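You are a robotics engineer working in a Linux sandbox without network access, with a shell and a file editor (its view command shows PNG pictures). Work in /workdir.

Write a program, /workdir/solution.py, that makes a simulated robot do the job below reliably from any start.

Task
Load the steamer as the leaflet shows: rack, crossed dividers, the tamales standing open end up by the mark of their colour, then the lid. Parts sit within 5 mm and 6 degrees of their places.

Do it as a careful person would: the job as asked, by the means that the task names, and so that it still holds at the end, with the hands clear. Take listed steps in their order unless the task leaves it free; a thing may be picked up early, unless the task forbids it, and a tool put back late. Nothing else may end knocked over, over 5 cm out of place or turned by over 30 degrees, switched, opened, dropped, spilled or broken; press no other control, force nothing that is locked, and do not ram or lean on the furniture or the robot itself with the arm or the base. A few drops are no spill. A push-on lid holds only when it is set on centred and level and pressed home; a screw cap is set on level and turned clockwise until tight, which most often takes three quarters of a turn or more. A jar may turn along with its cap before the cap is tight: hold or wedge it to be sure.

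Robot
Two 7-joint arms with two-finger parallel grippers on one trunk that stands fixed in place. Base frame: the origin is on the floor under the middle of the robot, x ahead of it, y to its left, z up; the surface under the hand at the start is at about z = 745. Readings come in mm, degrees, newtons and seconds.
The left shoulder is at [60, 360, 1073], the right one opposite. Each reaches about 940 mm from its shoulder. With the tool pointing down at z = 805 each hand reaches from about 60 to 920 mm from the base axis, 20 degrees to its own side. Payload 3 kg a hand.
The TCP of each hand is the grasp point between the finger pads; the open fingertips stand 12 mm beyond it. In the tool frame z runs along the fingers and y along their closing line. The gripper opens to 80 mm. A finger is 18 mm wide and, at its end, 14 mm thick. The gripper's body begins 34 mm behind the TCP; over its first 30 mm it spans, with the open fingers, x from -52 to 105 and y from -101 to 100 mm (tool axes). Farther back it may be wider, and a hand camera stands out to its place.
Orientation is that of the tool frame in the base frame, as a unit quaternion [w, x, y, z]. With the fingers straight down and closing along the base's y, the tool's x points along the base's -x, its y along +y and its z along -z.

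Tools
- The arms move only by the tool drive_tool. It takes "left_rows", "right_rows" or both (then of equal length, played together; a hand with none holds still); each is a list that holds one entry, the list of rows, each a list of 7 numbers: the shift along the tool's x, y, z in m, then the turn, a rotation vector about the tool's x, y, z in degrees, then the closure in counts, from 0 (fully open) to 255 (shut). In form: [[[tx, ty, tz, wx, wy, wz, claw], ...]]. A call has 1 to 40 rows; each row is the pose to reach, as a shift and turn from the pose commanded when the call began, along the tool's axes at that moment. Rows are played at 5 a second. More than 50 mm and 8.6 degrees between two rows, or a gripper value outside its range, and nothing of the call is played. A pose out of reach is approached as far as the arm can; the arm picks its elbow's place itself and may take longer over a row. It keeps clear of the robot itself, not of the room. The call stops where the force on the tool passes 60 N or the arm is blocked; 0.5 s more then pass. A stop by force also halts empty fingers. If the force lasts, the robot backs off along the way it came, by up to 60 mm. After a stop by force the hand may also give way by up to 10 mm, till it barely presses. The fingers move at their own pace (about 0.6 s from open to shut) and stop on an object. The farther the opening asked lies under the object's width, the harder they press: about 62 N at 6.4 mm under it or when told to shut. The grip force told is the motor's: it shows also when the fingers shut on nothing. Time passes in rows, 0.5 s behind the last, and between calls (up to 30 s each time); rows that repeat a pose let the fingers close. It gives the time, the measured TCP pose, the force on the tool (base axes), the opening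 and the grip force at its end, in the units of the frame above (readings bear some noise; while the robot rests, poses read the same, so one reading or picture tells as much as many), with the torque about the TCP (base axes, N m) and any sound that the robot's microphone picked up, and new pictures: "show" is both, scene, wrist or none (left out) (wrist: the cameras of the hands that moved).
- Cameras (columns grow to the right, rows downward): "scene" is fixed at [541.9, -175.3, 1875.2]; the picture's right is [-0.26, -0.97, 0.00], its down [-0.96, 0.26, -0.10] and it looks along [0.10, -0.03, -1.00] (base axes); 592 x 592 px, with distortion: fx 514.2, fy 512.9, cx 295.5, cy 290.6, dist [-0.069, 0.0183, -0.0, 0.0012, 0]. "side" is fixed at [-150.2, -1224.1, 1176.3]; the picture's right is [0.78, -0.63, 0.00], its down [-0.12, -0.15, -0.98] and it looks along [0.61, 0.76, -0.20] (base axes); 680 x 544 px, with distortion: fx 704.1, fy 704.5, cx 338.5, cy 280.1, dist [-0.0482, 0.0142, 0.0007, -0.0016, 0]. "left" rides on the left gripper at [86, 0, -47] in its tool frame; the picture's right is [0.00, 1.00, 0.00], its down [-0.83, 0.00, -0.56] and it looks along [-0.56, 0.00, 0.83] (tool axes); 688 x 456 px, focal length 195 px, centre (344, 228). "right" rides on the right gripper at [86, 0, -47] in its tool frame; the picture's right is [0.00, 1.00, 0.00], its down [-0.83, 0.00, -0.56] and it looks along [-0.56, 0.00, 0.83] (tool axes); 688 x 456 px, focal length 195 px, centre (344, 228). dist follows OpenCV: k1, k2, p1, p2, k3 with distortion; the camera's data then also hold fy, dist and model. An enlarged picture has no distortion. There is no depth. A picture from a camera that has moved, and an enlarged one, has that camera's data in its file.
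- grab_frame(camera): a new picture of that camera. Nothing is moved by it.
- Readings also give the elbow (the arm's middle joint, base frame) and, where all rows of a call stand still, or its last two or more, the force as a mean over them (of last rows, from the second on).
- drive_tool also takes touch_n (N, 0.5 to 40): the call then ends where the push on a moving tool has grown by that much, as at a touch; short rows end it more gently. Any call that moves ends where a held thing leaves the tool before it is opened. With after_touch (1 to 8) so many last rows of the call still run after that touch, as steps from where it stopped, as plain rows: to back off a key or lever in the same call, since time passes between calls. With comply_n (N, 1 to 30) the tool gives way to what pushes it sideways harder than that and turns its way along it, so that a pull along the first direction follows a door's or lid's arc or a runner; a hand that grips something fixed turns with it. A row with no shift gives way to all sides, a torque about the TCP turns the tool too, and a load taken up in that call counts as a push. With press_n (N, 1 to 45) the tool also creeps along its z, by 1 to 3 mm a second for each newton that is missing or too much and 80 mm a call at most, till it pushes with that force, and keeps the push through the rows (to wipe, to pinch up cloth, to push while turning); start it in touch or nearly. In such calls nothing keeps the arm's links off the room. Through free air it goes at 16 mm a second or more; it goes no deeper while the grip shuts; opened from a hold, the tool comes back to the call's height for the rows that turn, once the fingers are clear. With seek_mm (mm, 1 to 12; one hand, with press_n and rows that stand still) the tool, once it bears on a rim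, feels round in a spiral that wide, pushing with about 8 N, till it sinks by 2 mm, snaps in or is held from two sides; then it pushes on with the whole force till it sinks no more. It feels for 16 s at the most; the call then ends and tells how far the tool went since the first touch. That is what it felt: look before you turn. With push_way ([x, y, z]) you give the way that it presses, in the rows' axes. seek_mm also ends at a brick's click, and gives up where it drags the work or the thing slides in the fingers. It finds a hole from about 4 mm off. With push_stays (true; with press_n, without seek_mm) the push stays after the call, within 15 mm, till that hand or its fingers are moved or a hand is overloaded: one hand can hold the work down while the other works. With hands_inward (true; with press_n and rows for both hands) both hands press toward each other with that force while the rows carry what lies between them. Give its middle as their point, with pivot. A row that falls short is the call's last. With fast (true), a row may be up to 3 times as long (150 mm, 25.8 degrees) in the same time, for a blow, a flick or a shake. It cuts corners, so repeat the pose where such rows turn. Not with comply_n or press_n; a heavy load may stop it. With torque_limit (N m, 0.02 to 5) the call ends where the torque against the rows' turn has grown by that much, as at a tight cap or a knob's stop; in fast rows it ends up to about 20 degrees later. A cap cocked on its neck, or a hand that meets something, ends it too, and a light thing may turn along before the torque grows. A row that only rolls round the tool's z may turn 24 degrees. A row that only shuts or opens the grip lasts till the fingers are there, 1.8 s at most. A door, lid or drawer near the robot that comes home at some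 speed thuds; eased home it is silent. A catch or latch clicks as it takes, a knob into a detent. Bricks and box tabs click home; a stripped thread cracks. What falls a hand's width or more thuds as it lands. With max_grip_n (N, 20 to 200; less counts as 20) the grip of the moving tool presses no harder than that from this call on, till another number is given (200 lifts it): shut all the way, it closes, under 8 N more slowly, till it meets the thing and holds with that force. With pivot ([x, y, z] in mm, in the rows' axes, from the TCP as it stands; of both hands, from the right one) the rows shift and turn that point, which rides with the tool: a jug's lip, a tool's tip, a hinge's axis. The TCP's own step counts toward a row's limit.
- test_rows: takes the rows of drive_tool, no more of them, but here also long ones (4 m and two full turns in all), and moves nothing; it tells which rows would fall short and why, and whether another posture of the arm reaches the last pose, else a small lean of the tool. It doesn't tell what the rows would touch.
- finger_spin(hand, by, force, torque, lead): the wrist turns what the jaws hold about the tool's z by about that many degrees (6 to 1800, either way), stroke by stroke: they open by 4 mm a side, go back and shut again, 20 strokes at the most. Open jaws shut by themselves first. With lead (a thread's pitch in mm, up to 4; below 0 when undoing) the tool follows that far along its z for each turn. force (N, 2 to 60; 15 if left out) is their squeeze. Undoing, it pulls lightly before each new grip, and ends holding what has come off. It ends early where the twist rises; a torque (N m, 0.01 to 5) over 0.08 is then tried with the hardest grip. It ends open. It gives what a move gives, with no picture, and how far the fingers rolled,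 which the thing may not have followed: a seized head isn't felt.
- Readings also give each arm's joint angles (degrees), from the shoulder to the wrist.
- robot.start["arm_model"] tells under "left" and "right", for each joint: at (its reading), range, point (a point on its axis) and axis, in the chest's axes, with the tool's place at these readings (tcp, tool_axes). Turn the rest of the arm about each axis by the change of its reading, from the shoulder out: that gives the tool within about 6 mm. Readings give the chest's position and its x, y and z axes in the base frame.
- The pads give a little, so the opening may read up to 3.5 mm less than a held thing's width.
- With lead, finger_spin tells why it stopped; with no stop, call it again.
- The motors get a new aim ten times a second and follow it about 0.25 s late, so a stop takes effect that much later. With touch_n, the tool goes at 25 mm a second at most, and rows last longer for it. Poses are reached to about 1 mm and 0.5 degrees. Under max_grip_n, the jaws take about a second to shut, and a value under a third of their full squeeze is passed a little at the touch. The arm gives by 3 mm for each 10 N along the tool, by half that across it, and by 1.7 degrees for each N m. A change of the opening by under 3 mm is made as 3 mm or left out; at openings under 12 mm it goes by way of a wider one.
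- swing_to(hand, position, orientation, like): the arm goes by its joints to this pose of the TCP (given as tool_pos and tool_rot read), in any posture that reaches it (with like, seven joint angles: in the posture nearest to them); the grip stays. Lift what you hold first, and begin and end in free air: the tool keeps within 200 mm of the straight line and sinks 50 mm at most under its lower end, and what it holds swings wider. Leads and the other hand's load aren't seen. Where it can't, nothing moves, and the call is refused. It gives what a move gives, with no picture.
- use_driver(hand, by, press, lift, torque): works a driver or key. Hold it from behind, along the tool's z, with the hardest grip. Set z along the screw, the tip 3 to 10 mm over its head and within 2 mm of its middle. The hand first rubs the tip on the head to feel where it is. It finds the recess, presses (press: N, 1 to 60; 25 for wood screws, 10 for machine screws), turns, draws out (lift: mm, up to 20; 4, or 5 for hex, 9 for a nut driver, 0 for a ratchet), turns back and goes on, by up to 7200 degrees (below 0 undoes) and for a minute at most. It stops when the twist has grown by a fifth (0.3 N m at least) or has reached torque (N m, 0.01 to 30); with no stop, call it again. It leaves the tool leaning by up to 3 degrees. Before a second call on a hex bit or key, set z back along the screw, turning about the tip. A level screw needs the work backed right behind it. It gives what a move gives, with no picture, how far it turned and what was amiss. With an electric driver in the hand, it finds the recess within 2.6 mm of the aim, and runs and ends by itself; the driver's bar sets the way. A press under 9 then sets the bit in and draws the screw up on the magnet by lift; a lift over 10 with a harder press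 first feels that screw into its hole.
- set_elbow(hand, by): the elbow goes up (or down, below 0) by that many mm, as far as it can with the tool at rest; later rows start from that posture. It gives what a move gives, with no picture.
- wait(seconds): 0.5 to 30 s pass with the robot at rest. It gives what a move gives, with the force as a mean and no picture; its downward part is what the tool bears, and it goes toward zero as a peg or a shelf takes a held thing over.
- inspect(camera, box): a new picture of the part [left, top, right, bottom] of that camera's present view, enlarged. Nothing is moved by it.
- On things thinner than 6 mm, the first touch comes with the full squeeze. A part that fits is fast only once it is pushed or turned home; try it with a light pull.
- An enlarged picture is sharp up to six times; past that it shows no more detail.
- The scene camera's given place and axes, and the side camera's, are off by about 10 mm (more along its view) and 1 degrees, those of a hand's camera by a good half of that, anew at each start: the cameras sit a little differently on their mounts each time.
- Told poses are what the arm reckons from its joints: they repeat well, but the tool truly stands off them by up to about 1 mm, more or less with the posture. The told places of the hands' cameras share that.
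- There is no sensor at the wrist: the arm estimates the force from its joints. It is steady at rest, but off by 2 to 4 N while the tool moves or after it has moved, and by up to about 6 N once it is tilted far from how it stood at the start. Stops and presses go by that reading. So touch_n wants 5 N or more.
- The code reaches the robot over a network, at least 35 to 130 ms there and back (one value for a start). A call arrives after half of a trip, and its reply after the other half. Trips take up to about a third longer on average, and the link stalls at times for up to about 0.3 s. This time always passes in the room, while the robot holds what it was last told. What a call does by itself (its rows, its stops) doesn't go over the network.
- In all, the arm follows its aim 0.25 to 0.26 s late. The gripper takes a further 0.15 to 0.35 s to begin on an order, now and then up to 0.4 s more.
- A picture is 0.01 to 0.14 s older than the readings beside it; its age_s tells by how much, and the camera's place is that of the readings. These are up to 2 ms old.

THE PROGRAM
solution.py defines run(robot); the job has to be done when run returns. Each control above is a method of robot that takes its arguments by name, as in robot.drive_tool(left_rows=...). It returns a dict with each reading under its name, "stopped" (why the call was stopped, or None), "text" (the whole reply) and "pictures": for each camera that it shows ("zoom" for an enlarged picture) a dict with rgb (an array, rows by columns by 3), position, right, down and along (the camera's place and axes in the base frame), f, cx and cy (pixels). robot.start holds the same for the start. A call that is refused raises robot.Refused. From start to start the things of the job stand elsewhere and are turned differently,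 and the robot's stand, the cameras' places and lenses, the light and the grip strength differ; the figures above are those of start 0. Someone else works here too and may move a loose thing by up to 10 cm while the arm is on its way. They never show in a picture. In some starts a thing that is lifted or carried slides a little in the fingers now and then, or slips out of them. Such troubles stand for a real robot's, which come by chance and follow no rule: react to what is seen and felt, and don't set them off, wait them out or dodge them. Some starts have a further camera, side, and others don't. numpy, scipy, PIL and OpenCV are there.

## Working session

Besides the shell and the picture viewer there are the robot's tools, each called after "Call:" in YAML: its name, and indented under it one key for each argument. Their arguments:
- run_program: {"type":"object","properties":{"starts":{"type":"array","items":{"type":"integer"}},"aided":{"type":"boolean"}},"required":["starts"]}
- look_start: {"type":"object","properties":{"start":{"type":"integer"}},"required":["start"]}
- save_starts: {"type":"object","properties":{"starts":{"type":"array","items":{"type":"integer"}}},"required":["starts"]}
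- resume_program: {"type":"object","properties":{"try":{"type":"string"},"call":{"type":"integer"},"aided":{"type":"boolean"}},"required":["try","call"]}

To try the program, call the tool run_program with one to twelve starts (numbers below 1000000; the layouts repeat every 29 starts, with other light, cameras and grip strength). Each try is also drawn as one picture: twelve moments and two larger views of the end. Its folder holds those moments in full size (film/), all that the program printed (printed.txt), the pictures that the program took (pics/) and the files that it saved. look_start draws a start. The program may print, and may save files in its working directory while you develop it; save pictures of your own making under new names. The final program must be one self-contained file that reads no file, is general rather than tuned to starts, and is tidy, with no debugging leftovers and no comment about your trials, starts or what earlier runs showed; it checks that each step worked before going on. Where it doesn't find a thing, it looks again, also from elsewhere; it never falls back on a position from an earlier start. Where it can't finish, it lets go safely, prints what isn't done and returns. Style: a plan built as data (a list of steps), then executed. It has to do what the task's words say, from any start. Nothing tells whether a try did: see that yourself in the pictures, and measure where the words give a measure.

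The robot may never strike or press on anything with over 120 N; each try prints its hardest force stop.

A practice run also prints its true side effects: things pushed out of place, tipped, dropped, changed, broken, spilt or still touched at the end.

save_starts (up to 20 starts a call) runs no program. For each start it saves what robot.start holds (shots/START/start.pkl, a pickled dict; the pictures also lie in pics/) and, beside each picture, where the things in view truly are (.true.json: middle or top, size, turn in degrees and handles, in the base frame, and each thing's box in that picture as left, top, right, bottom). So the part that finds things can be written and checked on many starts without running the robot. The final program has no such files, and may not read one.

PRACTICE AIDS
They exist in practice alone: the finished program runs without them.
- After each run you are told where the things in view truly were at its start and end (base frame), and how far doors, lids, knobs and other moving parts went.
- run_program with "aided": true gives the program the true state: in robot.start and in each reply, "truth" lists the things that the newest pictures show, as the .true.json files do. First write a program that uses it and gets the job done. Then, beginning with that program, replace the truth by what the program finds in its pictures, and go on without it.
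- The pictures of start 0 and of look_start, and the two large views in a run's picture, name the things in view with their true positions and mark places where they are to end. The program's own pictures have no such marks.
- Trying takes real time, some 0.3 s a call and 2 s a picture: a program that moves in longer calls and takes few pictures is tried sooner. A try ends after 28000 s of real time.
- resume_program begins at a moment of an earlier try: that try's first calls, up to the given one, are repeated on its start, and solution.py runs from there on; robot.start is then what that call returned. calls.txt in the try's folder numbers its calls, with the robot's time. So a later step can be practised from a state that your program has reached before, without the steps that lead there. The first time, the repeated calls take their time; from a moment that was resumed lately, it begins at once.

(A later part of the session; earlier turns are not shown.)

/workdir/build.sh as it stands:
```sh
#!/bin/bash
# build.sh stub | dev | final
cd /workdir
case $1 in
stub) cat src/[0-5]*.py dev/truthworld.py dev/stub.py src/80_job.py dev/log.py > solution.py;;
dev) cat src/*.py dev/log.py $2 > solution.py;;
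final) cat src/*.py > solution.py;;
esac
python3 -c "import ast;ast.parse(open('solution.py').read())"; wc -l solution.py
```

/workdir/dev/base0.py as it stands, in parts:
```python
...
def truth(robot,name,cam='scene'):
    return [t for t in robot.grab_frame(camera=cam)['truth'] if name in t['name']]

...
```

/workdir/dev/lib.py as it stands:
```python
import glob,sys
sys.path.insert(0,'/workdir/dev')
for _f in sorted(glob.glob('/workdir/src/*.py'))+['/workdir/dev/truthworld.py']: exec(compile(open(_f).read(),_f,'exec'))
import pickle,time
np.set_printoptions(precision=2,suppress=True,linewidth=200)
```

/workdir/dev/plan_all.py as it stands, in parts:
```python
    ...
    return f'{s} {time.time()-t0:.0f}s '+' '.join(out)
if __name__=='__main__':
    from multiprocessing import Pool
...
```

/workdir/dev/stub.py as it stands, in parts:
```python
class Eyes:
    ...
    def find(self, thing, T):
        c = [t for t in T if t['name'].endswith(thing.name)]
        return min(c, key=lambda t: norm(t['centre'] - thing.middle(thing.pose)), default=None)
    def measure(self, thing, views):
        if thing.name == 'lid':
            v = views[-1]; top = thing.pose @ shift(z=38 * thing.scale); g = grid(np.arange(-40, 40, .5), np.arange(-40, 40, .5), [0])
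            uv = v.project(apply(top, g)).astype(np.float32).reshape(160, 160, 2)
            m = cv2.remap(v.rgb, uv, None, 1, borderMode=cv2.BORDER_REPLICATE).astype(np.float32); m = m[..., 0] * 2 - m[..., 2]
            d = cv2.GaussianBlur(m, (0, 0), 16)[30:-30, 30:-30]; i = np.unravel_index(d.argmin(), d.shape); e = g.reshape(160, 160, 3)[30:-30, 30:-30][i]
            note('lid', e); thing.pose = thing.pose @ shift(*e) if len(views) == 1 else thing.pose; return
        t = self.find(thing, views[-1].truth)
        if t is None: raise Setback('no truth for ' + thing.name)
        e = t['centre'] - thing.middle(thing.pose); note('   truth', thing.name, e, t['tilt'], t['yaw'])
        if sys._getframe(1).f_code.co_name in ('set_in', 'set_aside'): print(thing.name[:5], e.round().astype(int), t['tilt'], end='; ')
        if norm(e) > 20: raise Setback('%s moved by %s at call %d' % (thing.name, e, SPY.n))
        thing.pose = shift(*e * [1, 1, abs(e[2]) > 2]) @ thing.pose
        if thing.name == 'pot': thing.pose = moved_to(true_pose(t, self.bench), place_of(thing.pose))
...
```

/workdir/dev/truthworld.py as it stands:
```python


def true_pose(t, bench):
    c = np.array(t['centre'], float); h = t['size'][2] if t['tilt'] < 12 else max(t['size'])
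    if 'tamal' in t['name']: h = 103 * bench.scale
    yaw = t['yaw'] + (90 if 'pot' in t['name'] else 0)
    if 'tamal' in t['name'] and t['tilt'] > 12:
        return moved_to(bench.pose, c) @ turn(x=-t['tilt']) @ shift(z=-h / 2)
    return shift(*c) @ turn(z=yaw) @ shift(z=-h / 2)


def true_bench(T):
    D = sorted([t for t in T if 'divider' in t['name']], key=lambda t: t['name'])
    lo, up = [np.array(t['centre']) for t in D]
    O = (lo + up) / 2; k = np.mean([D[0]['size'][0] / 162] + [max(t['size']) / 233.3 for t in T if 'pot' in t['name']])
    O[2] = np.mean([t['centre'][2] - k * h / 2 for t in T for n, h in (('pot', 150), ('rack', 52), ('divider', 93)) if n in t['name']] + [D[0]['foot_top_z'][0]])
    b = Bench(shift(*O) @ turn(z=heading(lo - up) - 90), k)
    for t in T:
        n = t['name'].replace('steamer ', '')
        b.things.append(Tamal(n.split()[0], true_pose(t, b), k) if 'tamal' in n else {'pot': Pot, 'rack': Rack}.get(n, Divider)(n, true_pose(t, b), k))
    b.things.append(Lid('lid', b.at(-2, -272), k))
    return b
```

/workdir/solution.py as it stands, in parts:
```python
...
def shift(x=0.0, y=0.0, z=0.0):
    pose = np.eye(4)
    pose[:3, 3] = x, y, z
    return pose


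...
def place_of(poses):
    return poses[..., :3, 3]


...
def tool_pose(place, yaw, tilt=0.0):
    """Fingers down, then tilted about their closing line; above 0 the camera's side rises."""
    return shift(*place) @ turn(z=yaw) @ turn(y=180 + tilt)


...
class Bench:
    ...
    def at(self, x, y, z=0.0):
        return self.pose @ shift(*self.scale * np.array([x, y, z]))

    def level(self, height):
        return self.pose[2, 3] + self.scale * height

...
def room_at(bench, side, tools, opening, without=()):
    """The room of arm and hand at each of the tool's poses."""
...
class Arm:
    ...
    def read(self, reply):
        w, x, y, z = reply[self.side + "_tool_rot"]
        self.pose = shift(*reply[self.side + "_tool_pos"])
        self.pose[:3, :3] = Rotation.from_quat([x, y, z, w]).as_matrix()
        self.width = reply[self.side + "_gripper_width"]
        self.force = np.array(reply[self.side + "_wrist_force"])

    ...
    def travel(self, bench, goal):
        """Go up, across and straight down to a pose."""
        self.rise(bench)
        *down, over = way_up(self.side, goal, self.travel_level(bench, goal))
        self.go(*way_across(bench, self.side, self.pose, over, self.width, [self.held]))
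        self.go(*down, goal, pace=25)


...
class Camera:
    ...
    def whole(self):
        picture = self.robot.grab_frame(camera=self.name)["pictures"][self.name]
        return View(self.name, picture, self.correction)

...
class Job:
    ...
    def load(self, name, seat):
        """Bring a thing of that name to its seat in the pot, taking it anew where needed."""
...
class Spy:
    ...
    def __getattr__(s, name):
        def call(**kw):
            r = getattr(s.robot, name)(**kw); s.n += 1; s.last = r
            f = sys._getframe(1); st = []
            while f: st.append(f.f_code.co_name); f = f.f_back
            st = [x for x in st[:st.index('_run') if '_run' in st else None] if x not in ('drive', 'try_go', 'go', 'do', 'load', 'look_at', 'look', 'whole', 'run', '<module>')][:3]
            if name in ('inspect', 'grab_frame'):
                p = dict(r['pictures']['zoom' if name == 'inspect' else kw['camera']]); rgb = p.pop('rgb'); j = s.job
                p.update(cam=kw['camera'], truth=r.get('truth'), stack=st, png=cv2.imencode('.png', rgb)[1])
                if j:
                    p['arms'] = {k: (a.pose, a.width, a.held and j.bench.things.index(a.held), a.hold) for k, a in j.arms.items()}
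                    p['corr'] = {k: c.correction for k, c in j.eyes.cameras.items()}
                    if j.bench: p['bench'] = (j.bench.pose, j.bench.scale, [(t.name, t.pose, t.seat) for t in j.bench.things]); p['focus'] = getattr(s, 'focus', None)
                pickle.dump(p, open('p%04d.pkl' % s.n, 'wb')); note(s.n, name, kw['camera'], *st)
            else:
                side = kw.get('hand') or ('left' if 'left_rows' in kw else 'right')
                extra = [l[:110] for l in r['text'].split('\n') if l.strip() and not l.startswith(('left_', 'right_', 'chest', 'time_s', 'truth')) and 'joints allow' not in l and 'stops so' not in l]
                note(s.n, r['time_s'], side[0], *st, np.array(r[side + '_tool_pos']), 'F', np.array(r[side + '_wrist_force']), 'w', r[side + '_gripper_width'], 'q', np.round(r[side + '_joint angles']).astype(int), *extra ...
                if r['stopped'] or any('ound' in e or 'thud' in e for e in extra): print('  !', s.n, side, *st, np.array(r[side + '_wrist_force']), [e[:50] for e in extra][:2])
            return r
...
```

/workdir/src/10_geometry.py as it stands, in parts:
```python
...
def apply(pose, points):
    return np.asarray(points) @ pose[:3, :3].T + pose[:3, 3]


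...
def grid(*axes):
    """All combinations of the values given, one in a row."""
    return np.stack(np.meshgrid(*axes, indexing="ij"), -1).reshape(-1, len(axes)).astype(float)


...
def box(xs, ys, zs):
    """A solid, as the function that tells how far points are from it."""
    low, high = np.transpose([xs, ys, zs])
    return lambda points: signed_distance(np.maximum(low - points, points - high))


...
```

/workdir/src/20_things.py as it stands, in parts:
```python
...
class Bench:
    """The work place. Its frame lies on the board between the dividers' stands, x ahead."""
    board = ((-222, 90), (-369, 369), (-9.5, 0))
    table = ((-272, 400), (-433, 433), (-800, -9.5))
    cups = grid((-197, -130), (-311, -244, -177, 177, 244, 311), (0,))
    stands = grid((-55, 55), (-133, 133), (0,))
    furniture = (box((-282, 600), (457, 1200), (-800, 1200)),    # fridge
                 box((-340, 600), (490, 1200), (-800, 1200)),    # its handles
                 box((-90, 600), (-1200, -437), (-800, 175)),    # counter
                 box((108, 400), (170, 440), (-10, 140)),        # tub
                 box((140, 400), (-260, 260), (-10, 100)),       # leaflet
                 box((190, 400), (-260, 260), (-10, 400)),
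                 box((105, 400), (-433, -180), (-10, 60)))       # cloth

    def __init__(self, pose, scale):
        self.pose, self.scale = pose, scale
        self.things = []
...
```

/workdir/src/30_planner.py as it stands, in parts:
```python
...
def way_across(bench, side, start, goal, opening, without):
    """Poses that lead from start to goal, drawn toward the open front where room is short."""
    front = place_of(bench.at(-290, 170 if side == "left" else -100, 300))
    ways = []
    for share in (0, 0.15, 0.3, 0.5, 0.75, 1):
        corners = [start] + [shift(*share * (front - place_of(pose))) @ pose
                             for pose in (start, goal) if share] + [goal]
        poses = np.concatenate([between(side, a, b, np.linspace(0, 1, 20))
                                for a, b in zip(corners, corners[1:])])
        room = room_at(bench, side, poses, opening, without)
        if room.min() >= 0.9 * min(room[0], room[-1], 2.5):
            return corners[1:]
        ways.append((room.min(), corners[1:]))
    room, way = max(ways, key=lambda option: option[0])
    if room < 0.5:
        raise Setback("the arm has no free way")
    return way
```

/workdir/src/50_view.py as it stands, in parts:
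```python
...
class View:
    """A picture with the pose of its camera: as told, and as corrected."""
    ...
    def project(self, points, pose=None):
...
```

Call:
run_program:
  starts: [0]
  aided: true

```text
start 0: the program crashed; ended at 21 s after 23 calls; force stops 0; side effects: none; picture: runs/013_start0/film.png
truly, at the start (base frame, mm): steamer pot middle [795.0, -249.0, 829.0], turned -93.0 degrees; steamer rack middle [844.0, -35.0, 781.0], turned 1.0 degrees; lower divider middle [838.0, -134.0, 801.0], turned -3.0 degrees; upper divider middle [826.0, -399.0, 801.0], turned -3.0 degrees; green tamal middle [656.0, -655.0, 797.0], turned 2.0 degrees; green tamal middle [585.0, -436.0, 797.0], turned 61.0 degrees; green tamal middle [714.0, -18.0, 806.0], turned -93.0 degrees; red tamal middle [692.0, -507.0, 806.0], turned -93.0 degrees; red tamal middle [711.0, -85.0, 806.0], turned -93.0 degrees; red tamal middle [652.0, 52.0, 806.0], turned -93.0 degrees; pink tamal middle [695.0, -440.0, 806.0], turned -93.0 degrees; pink tamal middle [717.0, 49.0, 806.0], turned -93.0 degrees; pink tamal middle [649.0, -15.0, 806.0], turned -93.0 degrees; yellow tamal middle [689.0, -574.0, 806.0], turned -93.0 degrees; yellow tamal middle [626.0, -504.0, 806.0], turned -93.0 degrees; yellow tamal middle [645.0, -82.0, 806.0], turned -93.0 degrees
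truly, at the end (base frame, mm): steamer pot middle [795.0, -249.0, 829.0], turned -93.0 degrees; steamer rack middle [844.0, -35.0, 781.0], turned 1.0 degrees; lower divider middle [838.0, -134.0, 801.0], turned -3.0 degrees; upper divider middle [826.0, -399.0, 801.0], turned -3.0 degrees; green tamal middle [656.0, -655.0, 797.0], turned 2.0 degrees; green tamal middle [585.0, -436.0, 797.0], turned 61.0 degrees; green tamal middle [714.0, -18.0, 806.0], turned -93.0 degrees; red tamal middle [692.0, -507.0, 806.0], turned -93.0 degrees; red tamal middle [711.0, -85.0, 806.0], turned -93.0 degrees; red tamal middle [652.0, 52.0, 806.0], turned -93.0 degrees; pink tamal middle [695.0, -440.0, 806.0], turned -93.0 degrees; pink tamal middle [717.0, 49.0, 806.0], turned -93.0 degrees; pink tamal middle [649.0, -15.0, 806.0], turned -93.0 degrees; yellow tamal middle [689.0, -574.0, 806.0], turned -93.0 degrees; yellow tamal middle [626.0, -504.0, 806.0], turned -93.0 degrees; yellow tamal middle [645.0, -82.0, 806.0], turned -93.0 degrees
Traceback (most recent call last):
  File "solution.py", line 955, in run
    _run(SPY)
    ~~~~^^^^^
  File "solution.py", line 901, in run
    job.survey()
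    ~~~~~~~~~~^^
  File "solution.py", line 764, in survey
    self.bench = self.eyes.survey(self)
                 ~~~~~~~~~~~~~~~~^^^^^^
  File "solution.py", line 687, in survey
    arm.travel(b, tool_pose(place_of(b.at(x, sg * y, z)), yaw)); self.cameras[side].whole()
    ~~~~~~~~~~^^^^^^^^^^^^^^^^^^^^^^^^^^^^^^^^^^^^^^^^^^^^^^^^^
  File "solution.py", line 589, in travel
    self.go(*way_across(bench, self.side, self.pose, over, self.width, [self.held]))
             ~~~~~~~~~~^^^^^^^^^^^^^^^^^^^^^^^^^^^^^^^^^^^^^^^^^^^^^^^^^^^^^^^^^^^^
  File "solution.py", line 502, in way_across
    raise Setback("the arm has no free way")
<run_path>.Setback: the arm has no free way
```

```bash
cd /workdir; python3 - <<'E'
p='/workdir/dev/stub.py';s=open(p).read()
s=s.replace("""                arm.travel(b, tool_pose(place_of(b.at(x, sg * y, z)), yaw)); self""","""                c = np.array([tool_pose(place_of(b.at(x - d, sg * y, z)), yaw) for d in range(0, 200, 15)])
                arm.travel(b, c[np.argmax(room_at(b, side, c, 80) > 2)]); self""")
open(p,'w').write(s)
E
cat > dev/fake.py <<'E'
import sys,os,pickle,numpy as np,runpy,io,contextlib,traceback
sys.path.insert(0,'/workdir/dev');import layouts
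from scipy.spatial.transform import Rotation as R
class Fake:
    class Refused(Exception):pass
    def __init__(s,n):
        os.chdir('/workdir');s.start=pickle.load(open(f'shots/{n}/start.pkl','rb'));s.T=s.start['truth']=layouts.load(n);s.P={};s.w={};s.h={};s.t=0
        for a in('left','right'):
            q=s.start[a+'_tool_rot'];P=np.eye(4);P[:3,:3]=R.from_quat(q[1:]+q[:1]).as_matrix();P[:3,3]=s.start[a+'_tool_pos'];s.P[a]=P;s.w[a]=80;s.h[a]=None
    def drive_tool(s,**kw):
        a='left' if 'left_rows' in kw else 'right';rows=np.array(kw[a+'_rows'][0]);assert len(rows)<=40
        z=np.vstack([np.zeros(7),rows]);r=R.from_rotvec(z[:,3:6],degrees=True);s.t+=.5+.2*len(rows)
        assert np.linalg.norm(np.diff(z[:,:3],axis=0),axis=1).max()<.05 and np.degrees((r[:-1].inv()*r[1:]).magnitude()).max()<8.6
        D=np.eye(4);D[:3,:3]=r[-1].as_matrix();D[:3,3]=rows[-1,:3]*1000;P=s.P[a]=s.P[a]@D
        if rows[-1,6]==255 and not s.h[a]:
            j=s.g['SPY'];th=j.job.bench.things[j.focus];t=j.job.eyes.find(th,s.T) or {'centre':[0,0,0],'tilt':0}
            s.h[a]=(t,np.linalg.inv(P)@[*t['centre'],1],th);s.w[a]={'pot':3.5,'ack':14,'der':2,'lid':30,'mal':24 if t['tilt']<12 else 31}[th.name[-3:]]
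        if s.h[a]:
            t,o,th=s.h[a];t['centre']=list((P@o)[:3])
            if rows[-1,6]<255:
                s.h[a]=None;t['tilt']=round(np.degrees(np.arccos(min(1,th.pose[2,2]))));b=s.g['SPY'].job.bench
                if 'rack' in t['name']: t['centre'][2]=b.level(29.5)
                elif th.pose[2,3]>b.level(25): t['centre'][2]=b.level(29.5+th.height/2)
        if rows[-1,6]<255:s.w[a]=80*(1-rows[-1,6]/255)
        q=R.from_matrix(P[:3,:3]).as_quat()
        return {a+'_tool_pos':P[:3,3].copy(),a+'_tool_rot':[q[3],*q[:3]],a+'_gripper_width':s.w[a],a+'_wrist_force':[0,0,0],a+'_joint angles':[0],'stopped':None,'text':'','time_s':s.t}
    def grab_frame(s,camera,box=None):
        p=dict(s.start['pictures'][camera]);p['rgb']=p['rgb']*0+50;return {'pictures':{camera:p,'zoom':p},'truth':[dict(t) for t in s.T]}
    inspect=grab_frame
def one(n):
    f=Fake(n);g={};src=open('/workdir/solution.py').read().replace("thing.pose @ shift(*e) if len(views) == 1 else thing.pose","thing.pose").replace("print(thing.name[:5], e.round().astype(int), t['tilt'], end='; ')","pass")
    os.makedirs(f'/tmp/f{n}',exist_ok=True);os.chdir(f'/tmp/f{n}');o=io.StringIO()
    with contextlib.redirect_stdout(o):
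        try: exec(compile(src,'solution.py','exec'),g);f.g=g;g['run'](f)
        except Exception: print(traceback.format_exc()[-500:])
    return f'{n} t={f.t:.0f} calls={g["SPY"].n} '+o.getvalue()[-700:]
if __name__=='__main__':
    from multiprocessing import Pool
    for r in Pool(2).imap(one,[int(a) for a in sys.argv[1:]] or range(29)): print(r,flush=True)
E
./build.sh stub; OMP_NUM_THREADS=1 OPENBLAS_NUM_THREADS=1 timeout 578 python3 dev/fake.py 0 1 5 24 22 18 12 14 4 28
```

```text
956 solution.py
0 t=19 calls=23 688, in survey
    arm.travel(b, c[np.argmax(room_at(b, side, c, 80) > 2)]); self.cameras[side].whole()
    ~~~~~~~~~~^^^^^^^^^^^^^^^^^^^^^^^^^^^^^^^^^^^^^^^^^^^^^^
  File "solution.py", line 589, in travel
    self.go(*way_across(bench, self.side, self.pose, over, self.width, [self.held]))
             ~~~~~~~~~~^^^^^^^^^^^^^^^^^^^^^^^^^^^^^^^^^^^^^^^^^^^^^^^^^^^^^^^^^^^^
  File "solution.py", line 502, in way_across
    raise Setback("the arm has no free way")
Setback: the arm has no free way


1 t=1 calls=4 ^^
  File "solution.py", line 755, in park
    arm.travel(self.bench, tool_pose(place, 0.8 * yaw, -15))
    ~~~~~~~~~~^^^^^^^^^^^^^^^^^^^^^^^^^^^^^^^^^^^^^^^^^^^^^^
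  File "solution.py", line 589, in travel
    self.go(*way_across(bench, self.side, self.pose, over, self.width, [self.held]))
             ~~~~~~~~~~^^^^^^^^^^^^^^^^^^^^^^^^^^^^^^^^^^^^^^^^^^^^^^^^^^^^^^^^^^^^
  File "solution.py", line 502, in way_across
    raise Setback("the arm has no free way")
Setback: the arm has no free way


5 t=545 calls=466 ^^^^^^^^^^^^^^^^^^^^^^^^^^^
  File "solution.py", line 564, in open_to
    self.drive([self.pose])
    ~~~~~~~~~~^^^^^^^^^^^^^
  File "solution.py", line 530, in drive
    reply = self.robot.drive_tool(**{self.side + "_rows": [rows]}, **options)
  File "solution.py", line 924, in call
    r = getattr(s.robot, name)(**kw); s.n += 1; s.last = r
  File "/workdir/dev/fake.py", line 22, in drive_tool
    if 'rack' in t['name']: t['centre'][2]=b.level(29.5)
                 ~^^^^^^^^
KeyError: 'name'


24 t=1 calls=4 ^^
  File "solution.py", line 755, in park
    arm.travel(self.bench, tool_pose(place, 0.8 * yaw, -15))
    ~~~~~~~~~~^^^^^^^^^^^^^^^^^^^^^^^^^^^^^^^^^^^^^^^^^^^^^^
  File "solution.py", line 589, in travel
    self.go(*way_across(bench, self.side, self.pose, over, self.width, [self.held]))
             ~~~~~~~~~~^^^^^^^^^^^^^^^^^^^^^^^^^^^^^^^^^^^^^^^^^^^^^^^^^^^^^^^^^^^^
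  File "solution.py", line 502, in way_across
    raise Setback("the arm has no free way")
Setback: the arm has no free way


22 t=19 calls=23 688, in survey
    arm.travel(b, c[np.argmax(room_at(b, side, c, 80) > 2)]); self.cameras[side].whole()
    ~~~~~~~~~~^^^^^^^^^^^^^^^^^^^^^^^^^^^^^^^^^^^^^^^^^^^^^^
  File "solution.py", line 589, in travel
    self.go(*way_across(bench, self.side, self.pose, over, self.width, [self.held]))
             ~~~~~~~~~~^^^^^^^^^^^^^^^^^^^^^^^^^^^^^^^^^^^^^^^^^^^^^^^^^^^^^^^^^^^^
  File "solution.py", line 502, in way_across
    raise Setback("the arm has no free way")
Setback: the arm has no free way


18 t=632 calls=500 ^^^^^^^^^^^^^^^^^^^^^^^^^^^
  File "solution.py", line 564, in open_to
    self.drive([self.pose])
    ~~~~~~~~~~^^^^^^^^^^^^^
  File "solution.py", line 530, in drive
    reply = self.robot.drive_tool(**{self.side + "_rows": [rows]}, **options)
  File "solution.py", line 924, in call
    r = getattr(s.robot, name)(**kw); s.n += 1; s.last = r
  File "/workdir/dev/fake.py", line 22, in drive_tool
    if 'rack' in t['name']: t['centre'][2]=b.level(29.5)
                 ~^^^^^^^^
KeyError: 'name'


12 t=572 calls=479 ^^^^^^^^^^^^^^^^^^^^^^^^^^^
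  File "solution.py", line 564, in open_to
    self.drive([self.pose])
    ~~~~~~~~~~^^^^^^^^^^^^^
  File "solution.py", line 530, in drive
    reply = self.robot.drive_tool(**{self.side + "_rows": [rows]}, **options)
  File "solution.py", line 924, in call
    r = getattr(s.robot, name)(**kw); s.n += 1; s.last = r
  File "/workdir/dev/fake.py", line 22, in drive_tool
    if 'rack' in t['name']: t['centre'][2]=b.level(29.5)
                 ~^^^^^^^^
KeyError: 'name'


14 t=1 calls=4 ^^
  File "solution.py", line 755, in park
    arm.travel(self.bench, tool_pose(place, 0.8 * yaw, -15))
    ~~~~~~~~~~^^^^^^^^^^^^^^^^^^^^^^^^^^^^^^^^^^^^^^^^^^^^^^
  File "solution.py", line 589, in travel
    self.go(*way_across(bench, self.side, self.pose, over, self.width, [self.held]))
             ~~~~~~~~~~^^^^^^^^^^^^^^^^^^^^^^^^^^^^^^^^^^^^^^^^^^^^^^^^^^^^^^^^^^^^
  File "solution.py", line 502, in way_across
    raise Setback("the arm has no free way")
Setback: the arm has no free way


4 t=1 calls=4 ^^
  File "solution.py", line 755, in park
    arm.travel(self.bench, tool_pose(place, 0.8 * yaw, -15))
    ~~~~~~~~~~^^^^^^^^^^^^^^^^^^^^^^^^^^^^^^^^^^^^^^^^^^^^^^
  File "solution.py", line 589, in travel
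    self.go(*way_across(bench, self.side, self.pose, over, self.width, [self.held]))
             ~~~~~~~~~~^^^^^^^^^^^^^^^^^^^^^^^^^^^^^^^^^^^^^^^^^^^^^^^^^^^^^^^^^^^^
  File "solution.py", line 502, in way_across
    raise Setback("the arm has no free way")
Setback: the arm has no free way


28 t=1 calls=4 ^^
  File "solution.py", line 755, in park
    arm.travel(self.bench, tool_pose(place, 0.8 * yaw, -15))
    ~~~~~~~~~~^^^^^^^^^^^^^^^^^^^^^^^^^^^^^^^^^^^^^^^^^^^^^^
  File "solution.py", line 589, in travel
    self.go(*way_across(bench, self.side, self.pose, over, self.width, [self.held]))
             ~~~~~~~~~~^^^^^^^^^^^^^^^^^^^^^^^^^^^^^^^^^^^^^^^^^^^^^^^^^^^^^^^^^^^^
  File "solution.py", line 502, in way_across
    raise Setback("the arm has no free way")
Setback: the arm has no free way
```

```bash
cd /workdir; rm -f v/*.png; cat >> dev/lib.py <<'E'
def old(s,n,corr=np.eye(4)):
    p=pickle.load(open(f'/workdir/runs/011_start{s}/{n}.pkl','rb'));return View(p['cam'],p,corr)
def oldbench(s): return true_bench(pickle.load(open(f'/workdir/runs/011_start{s}/truth.pkl','rb')))
def dots(im,uv,c=(255,0,0),r=1):
    for u in np.reshape(uv,(-1,2)):
        if np.all(abs(u)<5000):
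            if r: cv2.circle(im,tuple(np.round(u*16).astype(int).tolist()),int(16*r),c,-1,cv2.LINE_AA,4)
            elif 0<=u[0]<im.shape[1]-1 and 0<=u[1]<im.shape[0]-1: im[round(u[1]),round(u[0])]=c
    return im
def sheet(name,ims,cols,w=None):
    if w: ims=[cv2.resize(i,(w,round(w*i.shape[0]/i.shape[1])),interpolation=cv2.INTER_AREA if w<i.shape[1] else cv2.INTER_CUBIC) for i in ims]
    H=max(i.shape[0] for i in ims);W=max(i.shape[1] for i in ims);o=np.zeros((H*-(-len(ims)//cols),W*cols,3),np.uint8)
    for n,i in enumerate(ims): o[n//cols*H:,n%cols*W:][:i.shape[0],:i.shape[1]]=i if i.ndim==3 else i[...,None]
    cv2.imwrite(f'/workdir/v/{name}.png',o[...,::-1])
def label(im,t): cv2.putText(im,str(t),(3,16),0,.55,(0,0,0),3);cv2.putText(im,str(t),(3,16),0,.55,(255,255,255),1);return im
E
cat > dev/t.py <<'E'
from lib import *
ims=[]
for s,n in((0,'left0'),(9,'left2'),(1,'left0'),(4,None)):
    b=oldbench(s);v=old(s,n) if n else View('left',pickle.load(open(f'shots/{s}/start.pkl','rb'))['pictures']['left'],np.eye(4));im=v.rgb.copy()
    for x,c in((-280,(255,0,0)),(-340,(0,0,255))): dots(im,v.project(apply(b.pose,grid([x],[459],range(-750,400,15)))),c)
    dots(im,v.project(apply(b.pose,grid([-340],range(459,1200,30),[-750]))),(0,0,255))
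    ims.append(im)
sheet('fr',ims,2,560)
E
python3 dev/t.py
```

```text
(no output)
```

View /workdir/v/fr.png

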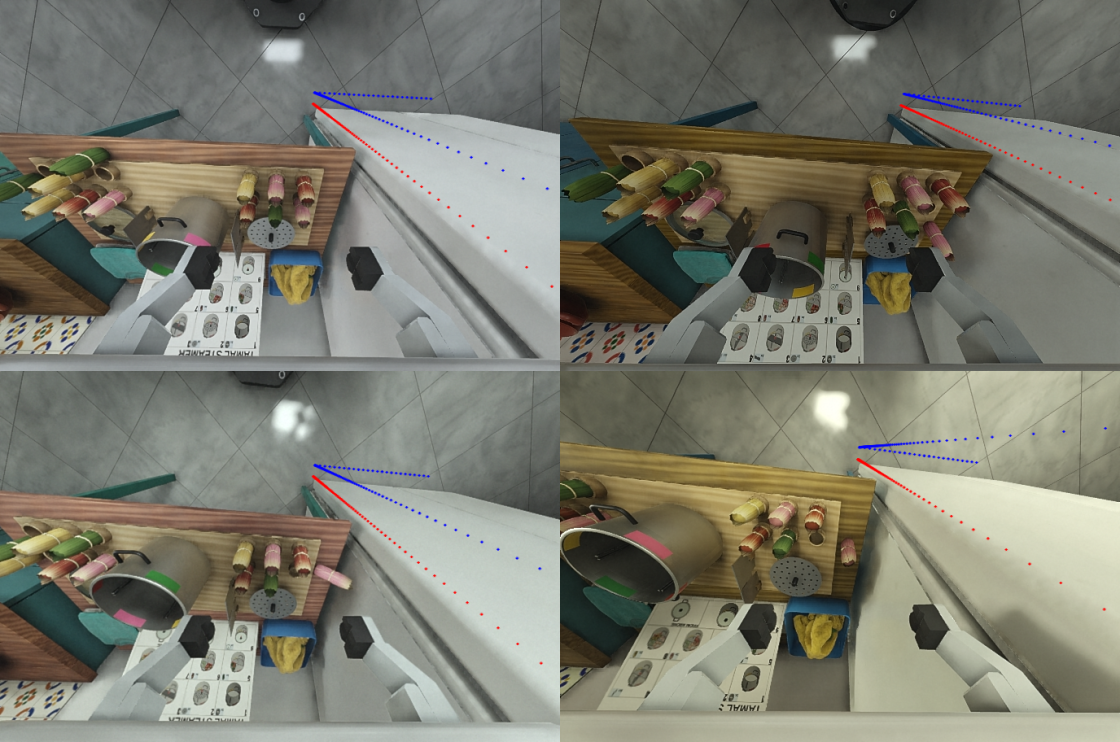

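```bash
cd /workdir; python3 - <<'E'
p='/workdir/src/20_things.py';s=open(p).read()
s=s.replace("""box((-282, 600), (457, 1200), (-800, 1200)),    # fridge
                 box((-340, 600), (490, 1200), (-800, 1200)),    # its handles
""","""box((-276, 600), (458, 1200), (-800, 1200)),    # fridge
""")
open(p,'w').write(s)
p='/workdir/src/30_planner.py';s=open(p).read()
s=s.replace("room.min() >= 0.9 * min(room[0], room[-1], 2.5)","room.min() >= min(room[0], room[-1], 2.5) - 0.2")
open(p,'w').write(s)
p='/workdir/dev/fake.py';s=open(p).read()
s=s.replace("{'centre':[0,0,0],","{'name':'lid','centre':[0,0,0],").replace("[-500:]","[-200:]")
open(p,'w').write(s)
E
./build.sh stub; OMP_NUM_THREADS=1 OPENBLAS_NUM_THREADS=1 timeout 578 python3 dev/fake.py 0 1 24 22 14 4 28 10 9 16
```

```text
955 solution.py
0 t=545 calls=461 
1 t=521 calls=445 not done: stand pink tamal 3 no grasp brings the pink tamal to its place

24 t=631 calls=529 
22 t=558 calls=464 
14 t=580 calls=472 
4 t=589 calls=487 
28 t=613 calls=524 
10 t=594 calls=506 
9 t=582 calls=464 
16 t=664 calls=526 
```

Call:
run_program:
  starts: [5,28]
  aided: true

```text
start 5: the program ran to its end; ended at 293 s after 184 calls; force stops 0; side effects: ts divider0 is still touched; picture: runs/014_start5/film.png
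truly, at the start (base frame, mm): steamer pot middle [796.0, -179.0, 837.0], turned -96.0 degrees; steamer rack middle [897.0, 72.0, 788.0], turned -96.0 degrees; lower divider middle [880.0, -51.0, 809.0], turned -6.0 degrees; upper divider middle [853.0, -318.0, 809.0], turned -6.0 degrees; green tamal middle [638.0, -526.0, 814.0], turned -162.0 degrees; green tamal middle [653.0, -346.0, 814.0], turned -96.0 degrees; green tamal middle [761.0, 73.0, 814.0], turned -96.0 degrees; red tamal middle [712.0, -420.0, 814.0], turned -96.0 degrees; red tamal middle [754.0, 5.0, 814.0], turned -96.0 degrees; red tamal middle [702.0, 147.0, 814.0], turned -96.0 degrees; pink tamal middle [719.0, -352.0, 814.0], turned -96.0 degrees; pink tamal middle [829.0, 217.0, 804.0], turned 116.0 degrees; pink tamal middle [695.0, 79.0, 814.0], turned -96.0 degrees; yellow tamal middle [706.0, -488.0, 814.0], turned -96.0 degrees; yellow tamal middle [647.0, -414.0, 814.0], turned -96.0 degrees; yellow tamal middle [688.0, 12.0, 814.0], turned -96.0 degrees
truly, at the end (base frame, mm): steamer pot middle [661.0, -187.0, 837.0], turned -85.0 degrees; steamer rack middle [897.0, 72.0, 788.0], turned -96.0 degrees; lower divider middle [697.0, -184.0, 983.0], turned 85.0 degrees; upper divider middle [853.0, -318.0, 809.0], turned -6.0 degrees; green tamal middle [638.0, -526.0, 814.0], turned -162.0 degrees; green tamal middle [653.0, -346.0, 814.0], turned -96.0 degrees; green tamal middle [761.0, 73.0, 814.0], turned -96.0 degrees; red tamal middle [712.0, -420.0, 814.0], turned -96.0 degrees; red tamal middle [754.0, 5.0, 814.0], turned -96.0 degrees; red tamal middle [702.0, 147.0, 814.0], turned -96.0 degrees; pink tamal middle [719.0, -352.0, 814.0], turned -96.0 degrees;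 pink tamal middle [829.0, 217.0, 804.0], turned 116.0 degrees; pink tamal middle [695.0, 79.0, 814.0], turned -96.0 degrees; yellow tamal middle [706.0, -488.0, 814.0], turned -96.0 degrees; yellow tamal middle [646.0, -414.0, 814.0], turned -96.0 degrees; yellow tamal middle [688.0, 12.0, 814.0], turned -96.0 degrees
put in the rack: the left hand fell short
put in the rack: the left hand fell short
put in the rack: the left hand fell short
put in the rack: the left hand fell short
put in the rack: the left hand fell short
put in the rack: the left hand fell short
put in the rack: the left hand fell short
put in the rack: the left hand fell short
not done: put in the rack it failed 8 times
put in the lower divider: pot moved by [-37.   -4.   -0.4] at call 184
not done: put in the lower divider still held

start 28: the program ran to its end; ended at 2194 s after 1777 calls; force stops 0; side effects: ts tamal green0 broken; ts tamal green1 broken; ts tamal green2 broken; ts tamal red1 broken; ts tamal pink0 broken; ts tamal pink2 is still touched; picture: runs/014_start28/film.png
truly, at the start (base frame, mm): steamer pot middle [735.0, -138.0, 822.0], turned -97.0 degrees; steamer rack middle [839.0, 110.0, 773.0], turned -97.0 degrees; lower divider middle [820.0, -12.0, 793.0], turned -7.0 degrees; upper divider middle [789.0, -277.0, 793.0], turned -7.0 degrees; green tamal middle [594.0, -518.0, 789.0], turned 178.0 degrees; green tamal middle [590.0, -300.0, 798.0], turned -97.0 degrees; green tamal middle [704.0, 114.0, 798.0], turned -97.0 degrees; red tamal middle [647.0, -375.0, 798.0], turned -97.0 degrees; red tamal middle [697.0, 47.0, 798.0], turned -97.0 degrees; red tamal middle [647.0, 189.0, 798.0], turned -97.0 degrees; pink tamal middle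 [655.0, -308.0, 798.0], turned -97.0 degrees; pink tamal middle [794.0, 269.0, 774.0], turned -68.0 degrees; pink tamal middle [639.0, 121.0, 798.0], turned -97.0 degrees; yellow tamal middle [671.0, -536.0, 789.0], turned -135.0 degrees; yellow tamal middle [582.0, -368.0, 798.0], turned -97.0 degrees; yellow tamal middle [631.0, 54.0, 798.0], turned -97.0 degrees
truly, at the end (base frame, mm): steamer pot middle [668.0, -143.0, 822.0], turned -96.0 degrees; steamer rack middle [839.0, 110.0, 773.0], turned -97.0 degrees; lower divider middle [667.0, -143.0, 797.0], turned -96.0 degrees; upper divider middle [667.0, -142.0, 797.0], turned -6.0 degrees; green tamal middle [687.0, -183.0, 802.0], turned 94.0 degrees; green tamal middle [727.0, -167.0, 802.0], turned 152.0 degrees; green tamal middle [676.0, -209.0, 801.0], turned 161.0 degrees; red tamal middle [696.0, -85.0, 802.0], turned 45.0 degrees; red tamal middle [696.0, -85.0, 905.0], turned 38.0 degrees; red tamal middle [647.0, 188.0, 798.0], turned -97.0 degrees; pink tamal middle [610.0, -117.0, 802.0], turned 15.0 degrees; pink tamal middle [794.0, 269.0, 773.0], turned -68.0 degrees; pink tamal middle [613.0, -78.0, 972.0], turned 111.0 degrees; yellow tamal middle [671.0, -536.0, 789.0], turned -135.0 degrees; yellow tamal middle [582.0, -368.0, 798.0], turned -97.0 degrees; yellow tamal middle [631.0, 54.0, 798.0], turned -97.0 degrees
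5 (right hand): the force on the t']
stuck 72.43072260069187
green [ -2   0 -27] 0; stand green tamal 2: green tamal moved by [ -2.   -0.4 -27.4] at call 990
not done: stand green tamal 2 it failed 8 times
not done: stand green tamal 3 no grasp brings the green tamal to its place
red t [  1  -1 -26] 0; stand red tamal 1: red tamal moved by [  1.1  -0.7 -26.4] at call 1031
  now green tamal [-120.  -79.   55.] 0
  now red tamal [-115.   46.   56.] 0
  now green tamal [-112.  -51.   56.] 0
  ! 1075 right set_in _run_code _run_module_as_main [ 1.  -1.6  8. ] ['stopped in row 16 (right hand): the force on the t']
stuck 69.63002798355546
red t [  2   0 -26] 0; stand red tamal 1: red tamal moved by [  1.6  -0.2 -26.4] at call 1079
  now red tamal [-116.   46.  159.] 0
  ! 1123 right set_in _run_code _run_module_as_main [1.  0.2 4.4] ['stopped in row 14 (right hand): the force on the t']
stuck 74.43164843366753
red t [  1   0 -26] 0; stand red tamal 1: red tamal moved by [  1.1  -0.1 -26.4] at call 1127
  now red tamal [-115.   46.  159.] 0
stand red tamal 1: the fingers missed the red tamal
stand red tamal 1: the fingers missed the red tamal
stand red tamal 1: the fingers missed the red tamal
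stand red tamal 1: the fingers missed the red tamal
stand red tamal 1: the fingers missed the red tamal
not done: stand red tamal 1 it failed 8 times
stand red tamal 2: the fingers missed the red tamal
stand red tamal 2: the fingers missed the red tamal
stand red tamal 2: the fingers missed the red tamal
stand red tamal 2: the fingers missed the red tamal
stand red tamal 2: the fingers missed the red tamal
stand red tamal 2: the fingers missed the red tamal
stand red tamal 2: the fingers missed the red tamal
stand red tamal 2: the fingers missed the red tamal
not done: stand red tamal 2 it failed 8 times
stand red tamal 3: the fingers missed the red tamal
stand red tamal 3: the fingers missed the red tamal
stand red tamal 3: the fingers missed the red tamal
stand red tamal 3: the fingers missed the red tamal
stand red tamal 3: the fingers missed the red tamal
stand red tamal 3: the fingers missed the red tamal
stand red tamal 3: the fingers missed the red tamal
stand red tamal 3: the fingers missed the red tamal
not done: stand red tamal 3 it failed 8 times
pink  [  0  -1 -26] 0; stand pink tamal 1: pink tamal moved by [  0.3  -0.9 -26.4] at call 1746
  now pink tamal [-196.    5.   56.] 0
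stand pink tamal 1: the left hand fell short
not done: stand pink tamal 1 still held
```

```bash
cd /workdir; for s in 5 28; do grep -n -m1 -A14 "approach rack" runs/014_start$s/log.txt | cut -c1-330; done; grep -B3 -m2 "stopped" runs/014_start5/log.txt | cut -c1-250; tail -12 runs/014_start28/log.txt | cut -c1-300
```

```text
76:== approach rack left lean 33
77-71 85.0 l rise approach _app [ 350.7  377.8 1088.2] F [ 1.8 -2.3 -1.1] w 80.0 q [ 10 -60 -19 165  -7  63 -39]
78-72 86.5 l open_to approach _app [ 350.7  377.8 1088.2] F [ 1.8 -2.3 -1.2] w 30.4 q [ 10 -60 -19 165  -7  63 -39]
79-73 87.3 l rise travel approach [ 350.7  377.8 1088.2] F [ 1.8 -2.3 -1.1] w 30.4 q [ 10 -60 -19 165  -7  63 -39]
80-74 89.3 l travel approach _app [ 423.   269.  1080.9] F [-1.1  0.7 -1.4] w 30.4 q [ 22 -40 -10 157   1  49 -28]
81-75 96.8 l travel approach _app [754.5  83.7 998.2] F [-0.6 -0.9  0. ] w 30.4 q [ 81  69 -82  96  88  55 119] left hand out of reach, approached as far as the arm can: row 30 (row 30: joint 7 at its end (1 is at the shou
82-76 98.3 l rise travel park [754.1  82.  998.2] F [-0.7 -0.4 -0.2] w 30.4 q [ 81  69 -82  96  88  55 119]
83-77 105.8 l travel park recover [ 349.4  377.8 1087.7] F [ 0.5 -0.3 -0.9] w 30.4 q [ 128   67 -148  161   45   83  -90]
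84-78 106.6 l travel park recover [ 350.1  378.4 1087.6] F [-0.1 -1.1 -0.3] w 30.4 q [ 128   67 -148  161   45   83  -90]
85-79 grab_frame scene look_again recover _run_code
86-80 inspect scene look_again recover _run_code
87-81 inspect scene look_again recover _run_code
88-82 inspect scene look_again recover _run_code
89-== approach rack left lean 33
90-83 108.6 l rise approach _app [ 349.9  378.4 1087.5] F [ 1.1 -1.2 -0.8] w 30.4 q [ 128   67 -148  161   45   84  -90]
75:== approach rack left lean 9
76-70 84.4 l rise approach _app [ 584.1 -151.4  966.9] F [ 1.7 -4.7 -0.6] w 9.0 q [ 36  39  11  77  -8  64 -37]
77-71 85.6 l open_to approach _app [ 584.1 -151.4  966.9] F [ 1.7 -4.8 -0.6] w 30.2 q [ 36  39  11  77  -8  64 -37]
78-72 86.4 l rise travel approach [ 584.1 -151.5  966.9] F [ 1.7 -4.7 -0.6] w 30.2 q [ 36  39  11  77  -8  64 -37]
79-73 91.4 l travel approach _app [710.8 -20.4 950.8] F [ 1.1 -4.2 -0.1] w 30.2 q [ 39  42 -12  76   9  58  60]
80-74 96.1 l travel approach _app [803.8  77.3 937.2] F [ 0.9 -2.4 -1.7] w 30.2 q [ 56  81 -84  59  82  83 119] left hand out of reach, approached as far as the arm can: row 15 (row 15: joint 7 at its end (1 is at the shou
81-75 97.7 l rise travel park [803.3  75.3 937.3] F [ 0.7 -1.6 -1.8] w 30.2 q [ 56  81 -84  59  82  83 119]
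82-76 99.1 l travel park recover [763.3  73.6 954. ] F [ 0.  -0.7 -2.2] w 30.2 q [ 66  77 -85  73  81  83 114]
83-77 105.9 l travel park recover [ 378.8  330.3 1081.6] F [ 1.7 -3.4 -1.5] w 30.2 q [ 127   69 -139  158   53   85  -87]
84-78 107.5 l travel park recover [ 349.4  378.3 1089.1] F [-1.2 -1.7 -2.4] w 30.2 q [ 124   69 -146  160   47   86  -93]
85-79 108.3 l travel park recover [ 350.   378.5 1087.6] F [-2.7 -1.2 -1.5] w 30.2 q [ 124   69 -146  160   47   86  -93]
86-80 grab_frame scene look_again recover _run_code
87-81 inspect scene look_again recover _run_code
88-82 inspect scene look_again recover _run_code
89-83 inspect scene look_again recover _run_code
1768 2176.8 l settle approach _app [638.8 121.5 851.7] F [-2.2 -1.1 -1.8] w 40.0 q [  81   66  -73  106   75   70 -116]
1769 inspect left approach _app take
   truth pink tamal [0. 0. 0.] 0 -97.0
1770 2177.7 l settle approach _app [639.9 122.1 851.7] F [-3.3 -1.  -2.9] w 40.0 q [  81   66  -73  106   75   70 -116]
1771 2178.5 l settle approach _app [638.8 121.7 851.8] F [-3.2 -0.6 -2.8] w 40.0 q [  81   66  -73  106   75   70 -116]
1772 2180.7 l grip take _run_code [638.7 121.6 851.6] F [-1.7 -1.2 -2.2] w 23.4 q [  81   66  -73  106   75   70 -116]
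1773 2182.5 l take _run_code _run_module_as_main [638.8 121.6 886.5] F [-0.2 -3.6 -2.8] w 23.0 q [  82   64  -76  106   72   73 -115]
1774 inspect left measure_held take _run_code
   held pink tamal [-0.  -0.   0.3] 0 -97.0
1775 2184.8 l rise travel set_in [ 637.7  121.8 1025.1] F [ 0.1  0.8 -2.8] w 23.0 q [  86   56  -88  102   62   84 -110]
1776 2190.0 l travel set_in _run_code [ 624.4    2.3 1025. ] F [-1.5 -0.1 -3.5] w 23.0 q [ 86  70 -93  87  72  96  26]
1777 2193.6 l travel set_in _run_code [ 615.4  -75.4 1025.5] F [ 1.7 -1.  -3.3] w 23.0 q [  82   80 -100   72   83  107  118] left hand out of reach, approached as far as the arm can: row 15 (row 15: joint 7 at its end (1 is at the shou
```

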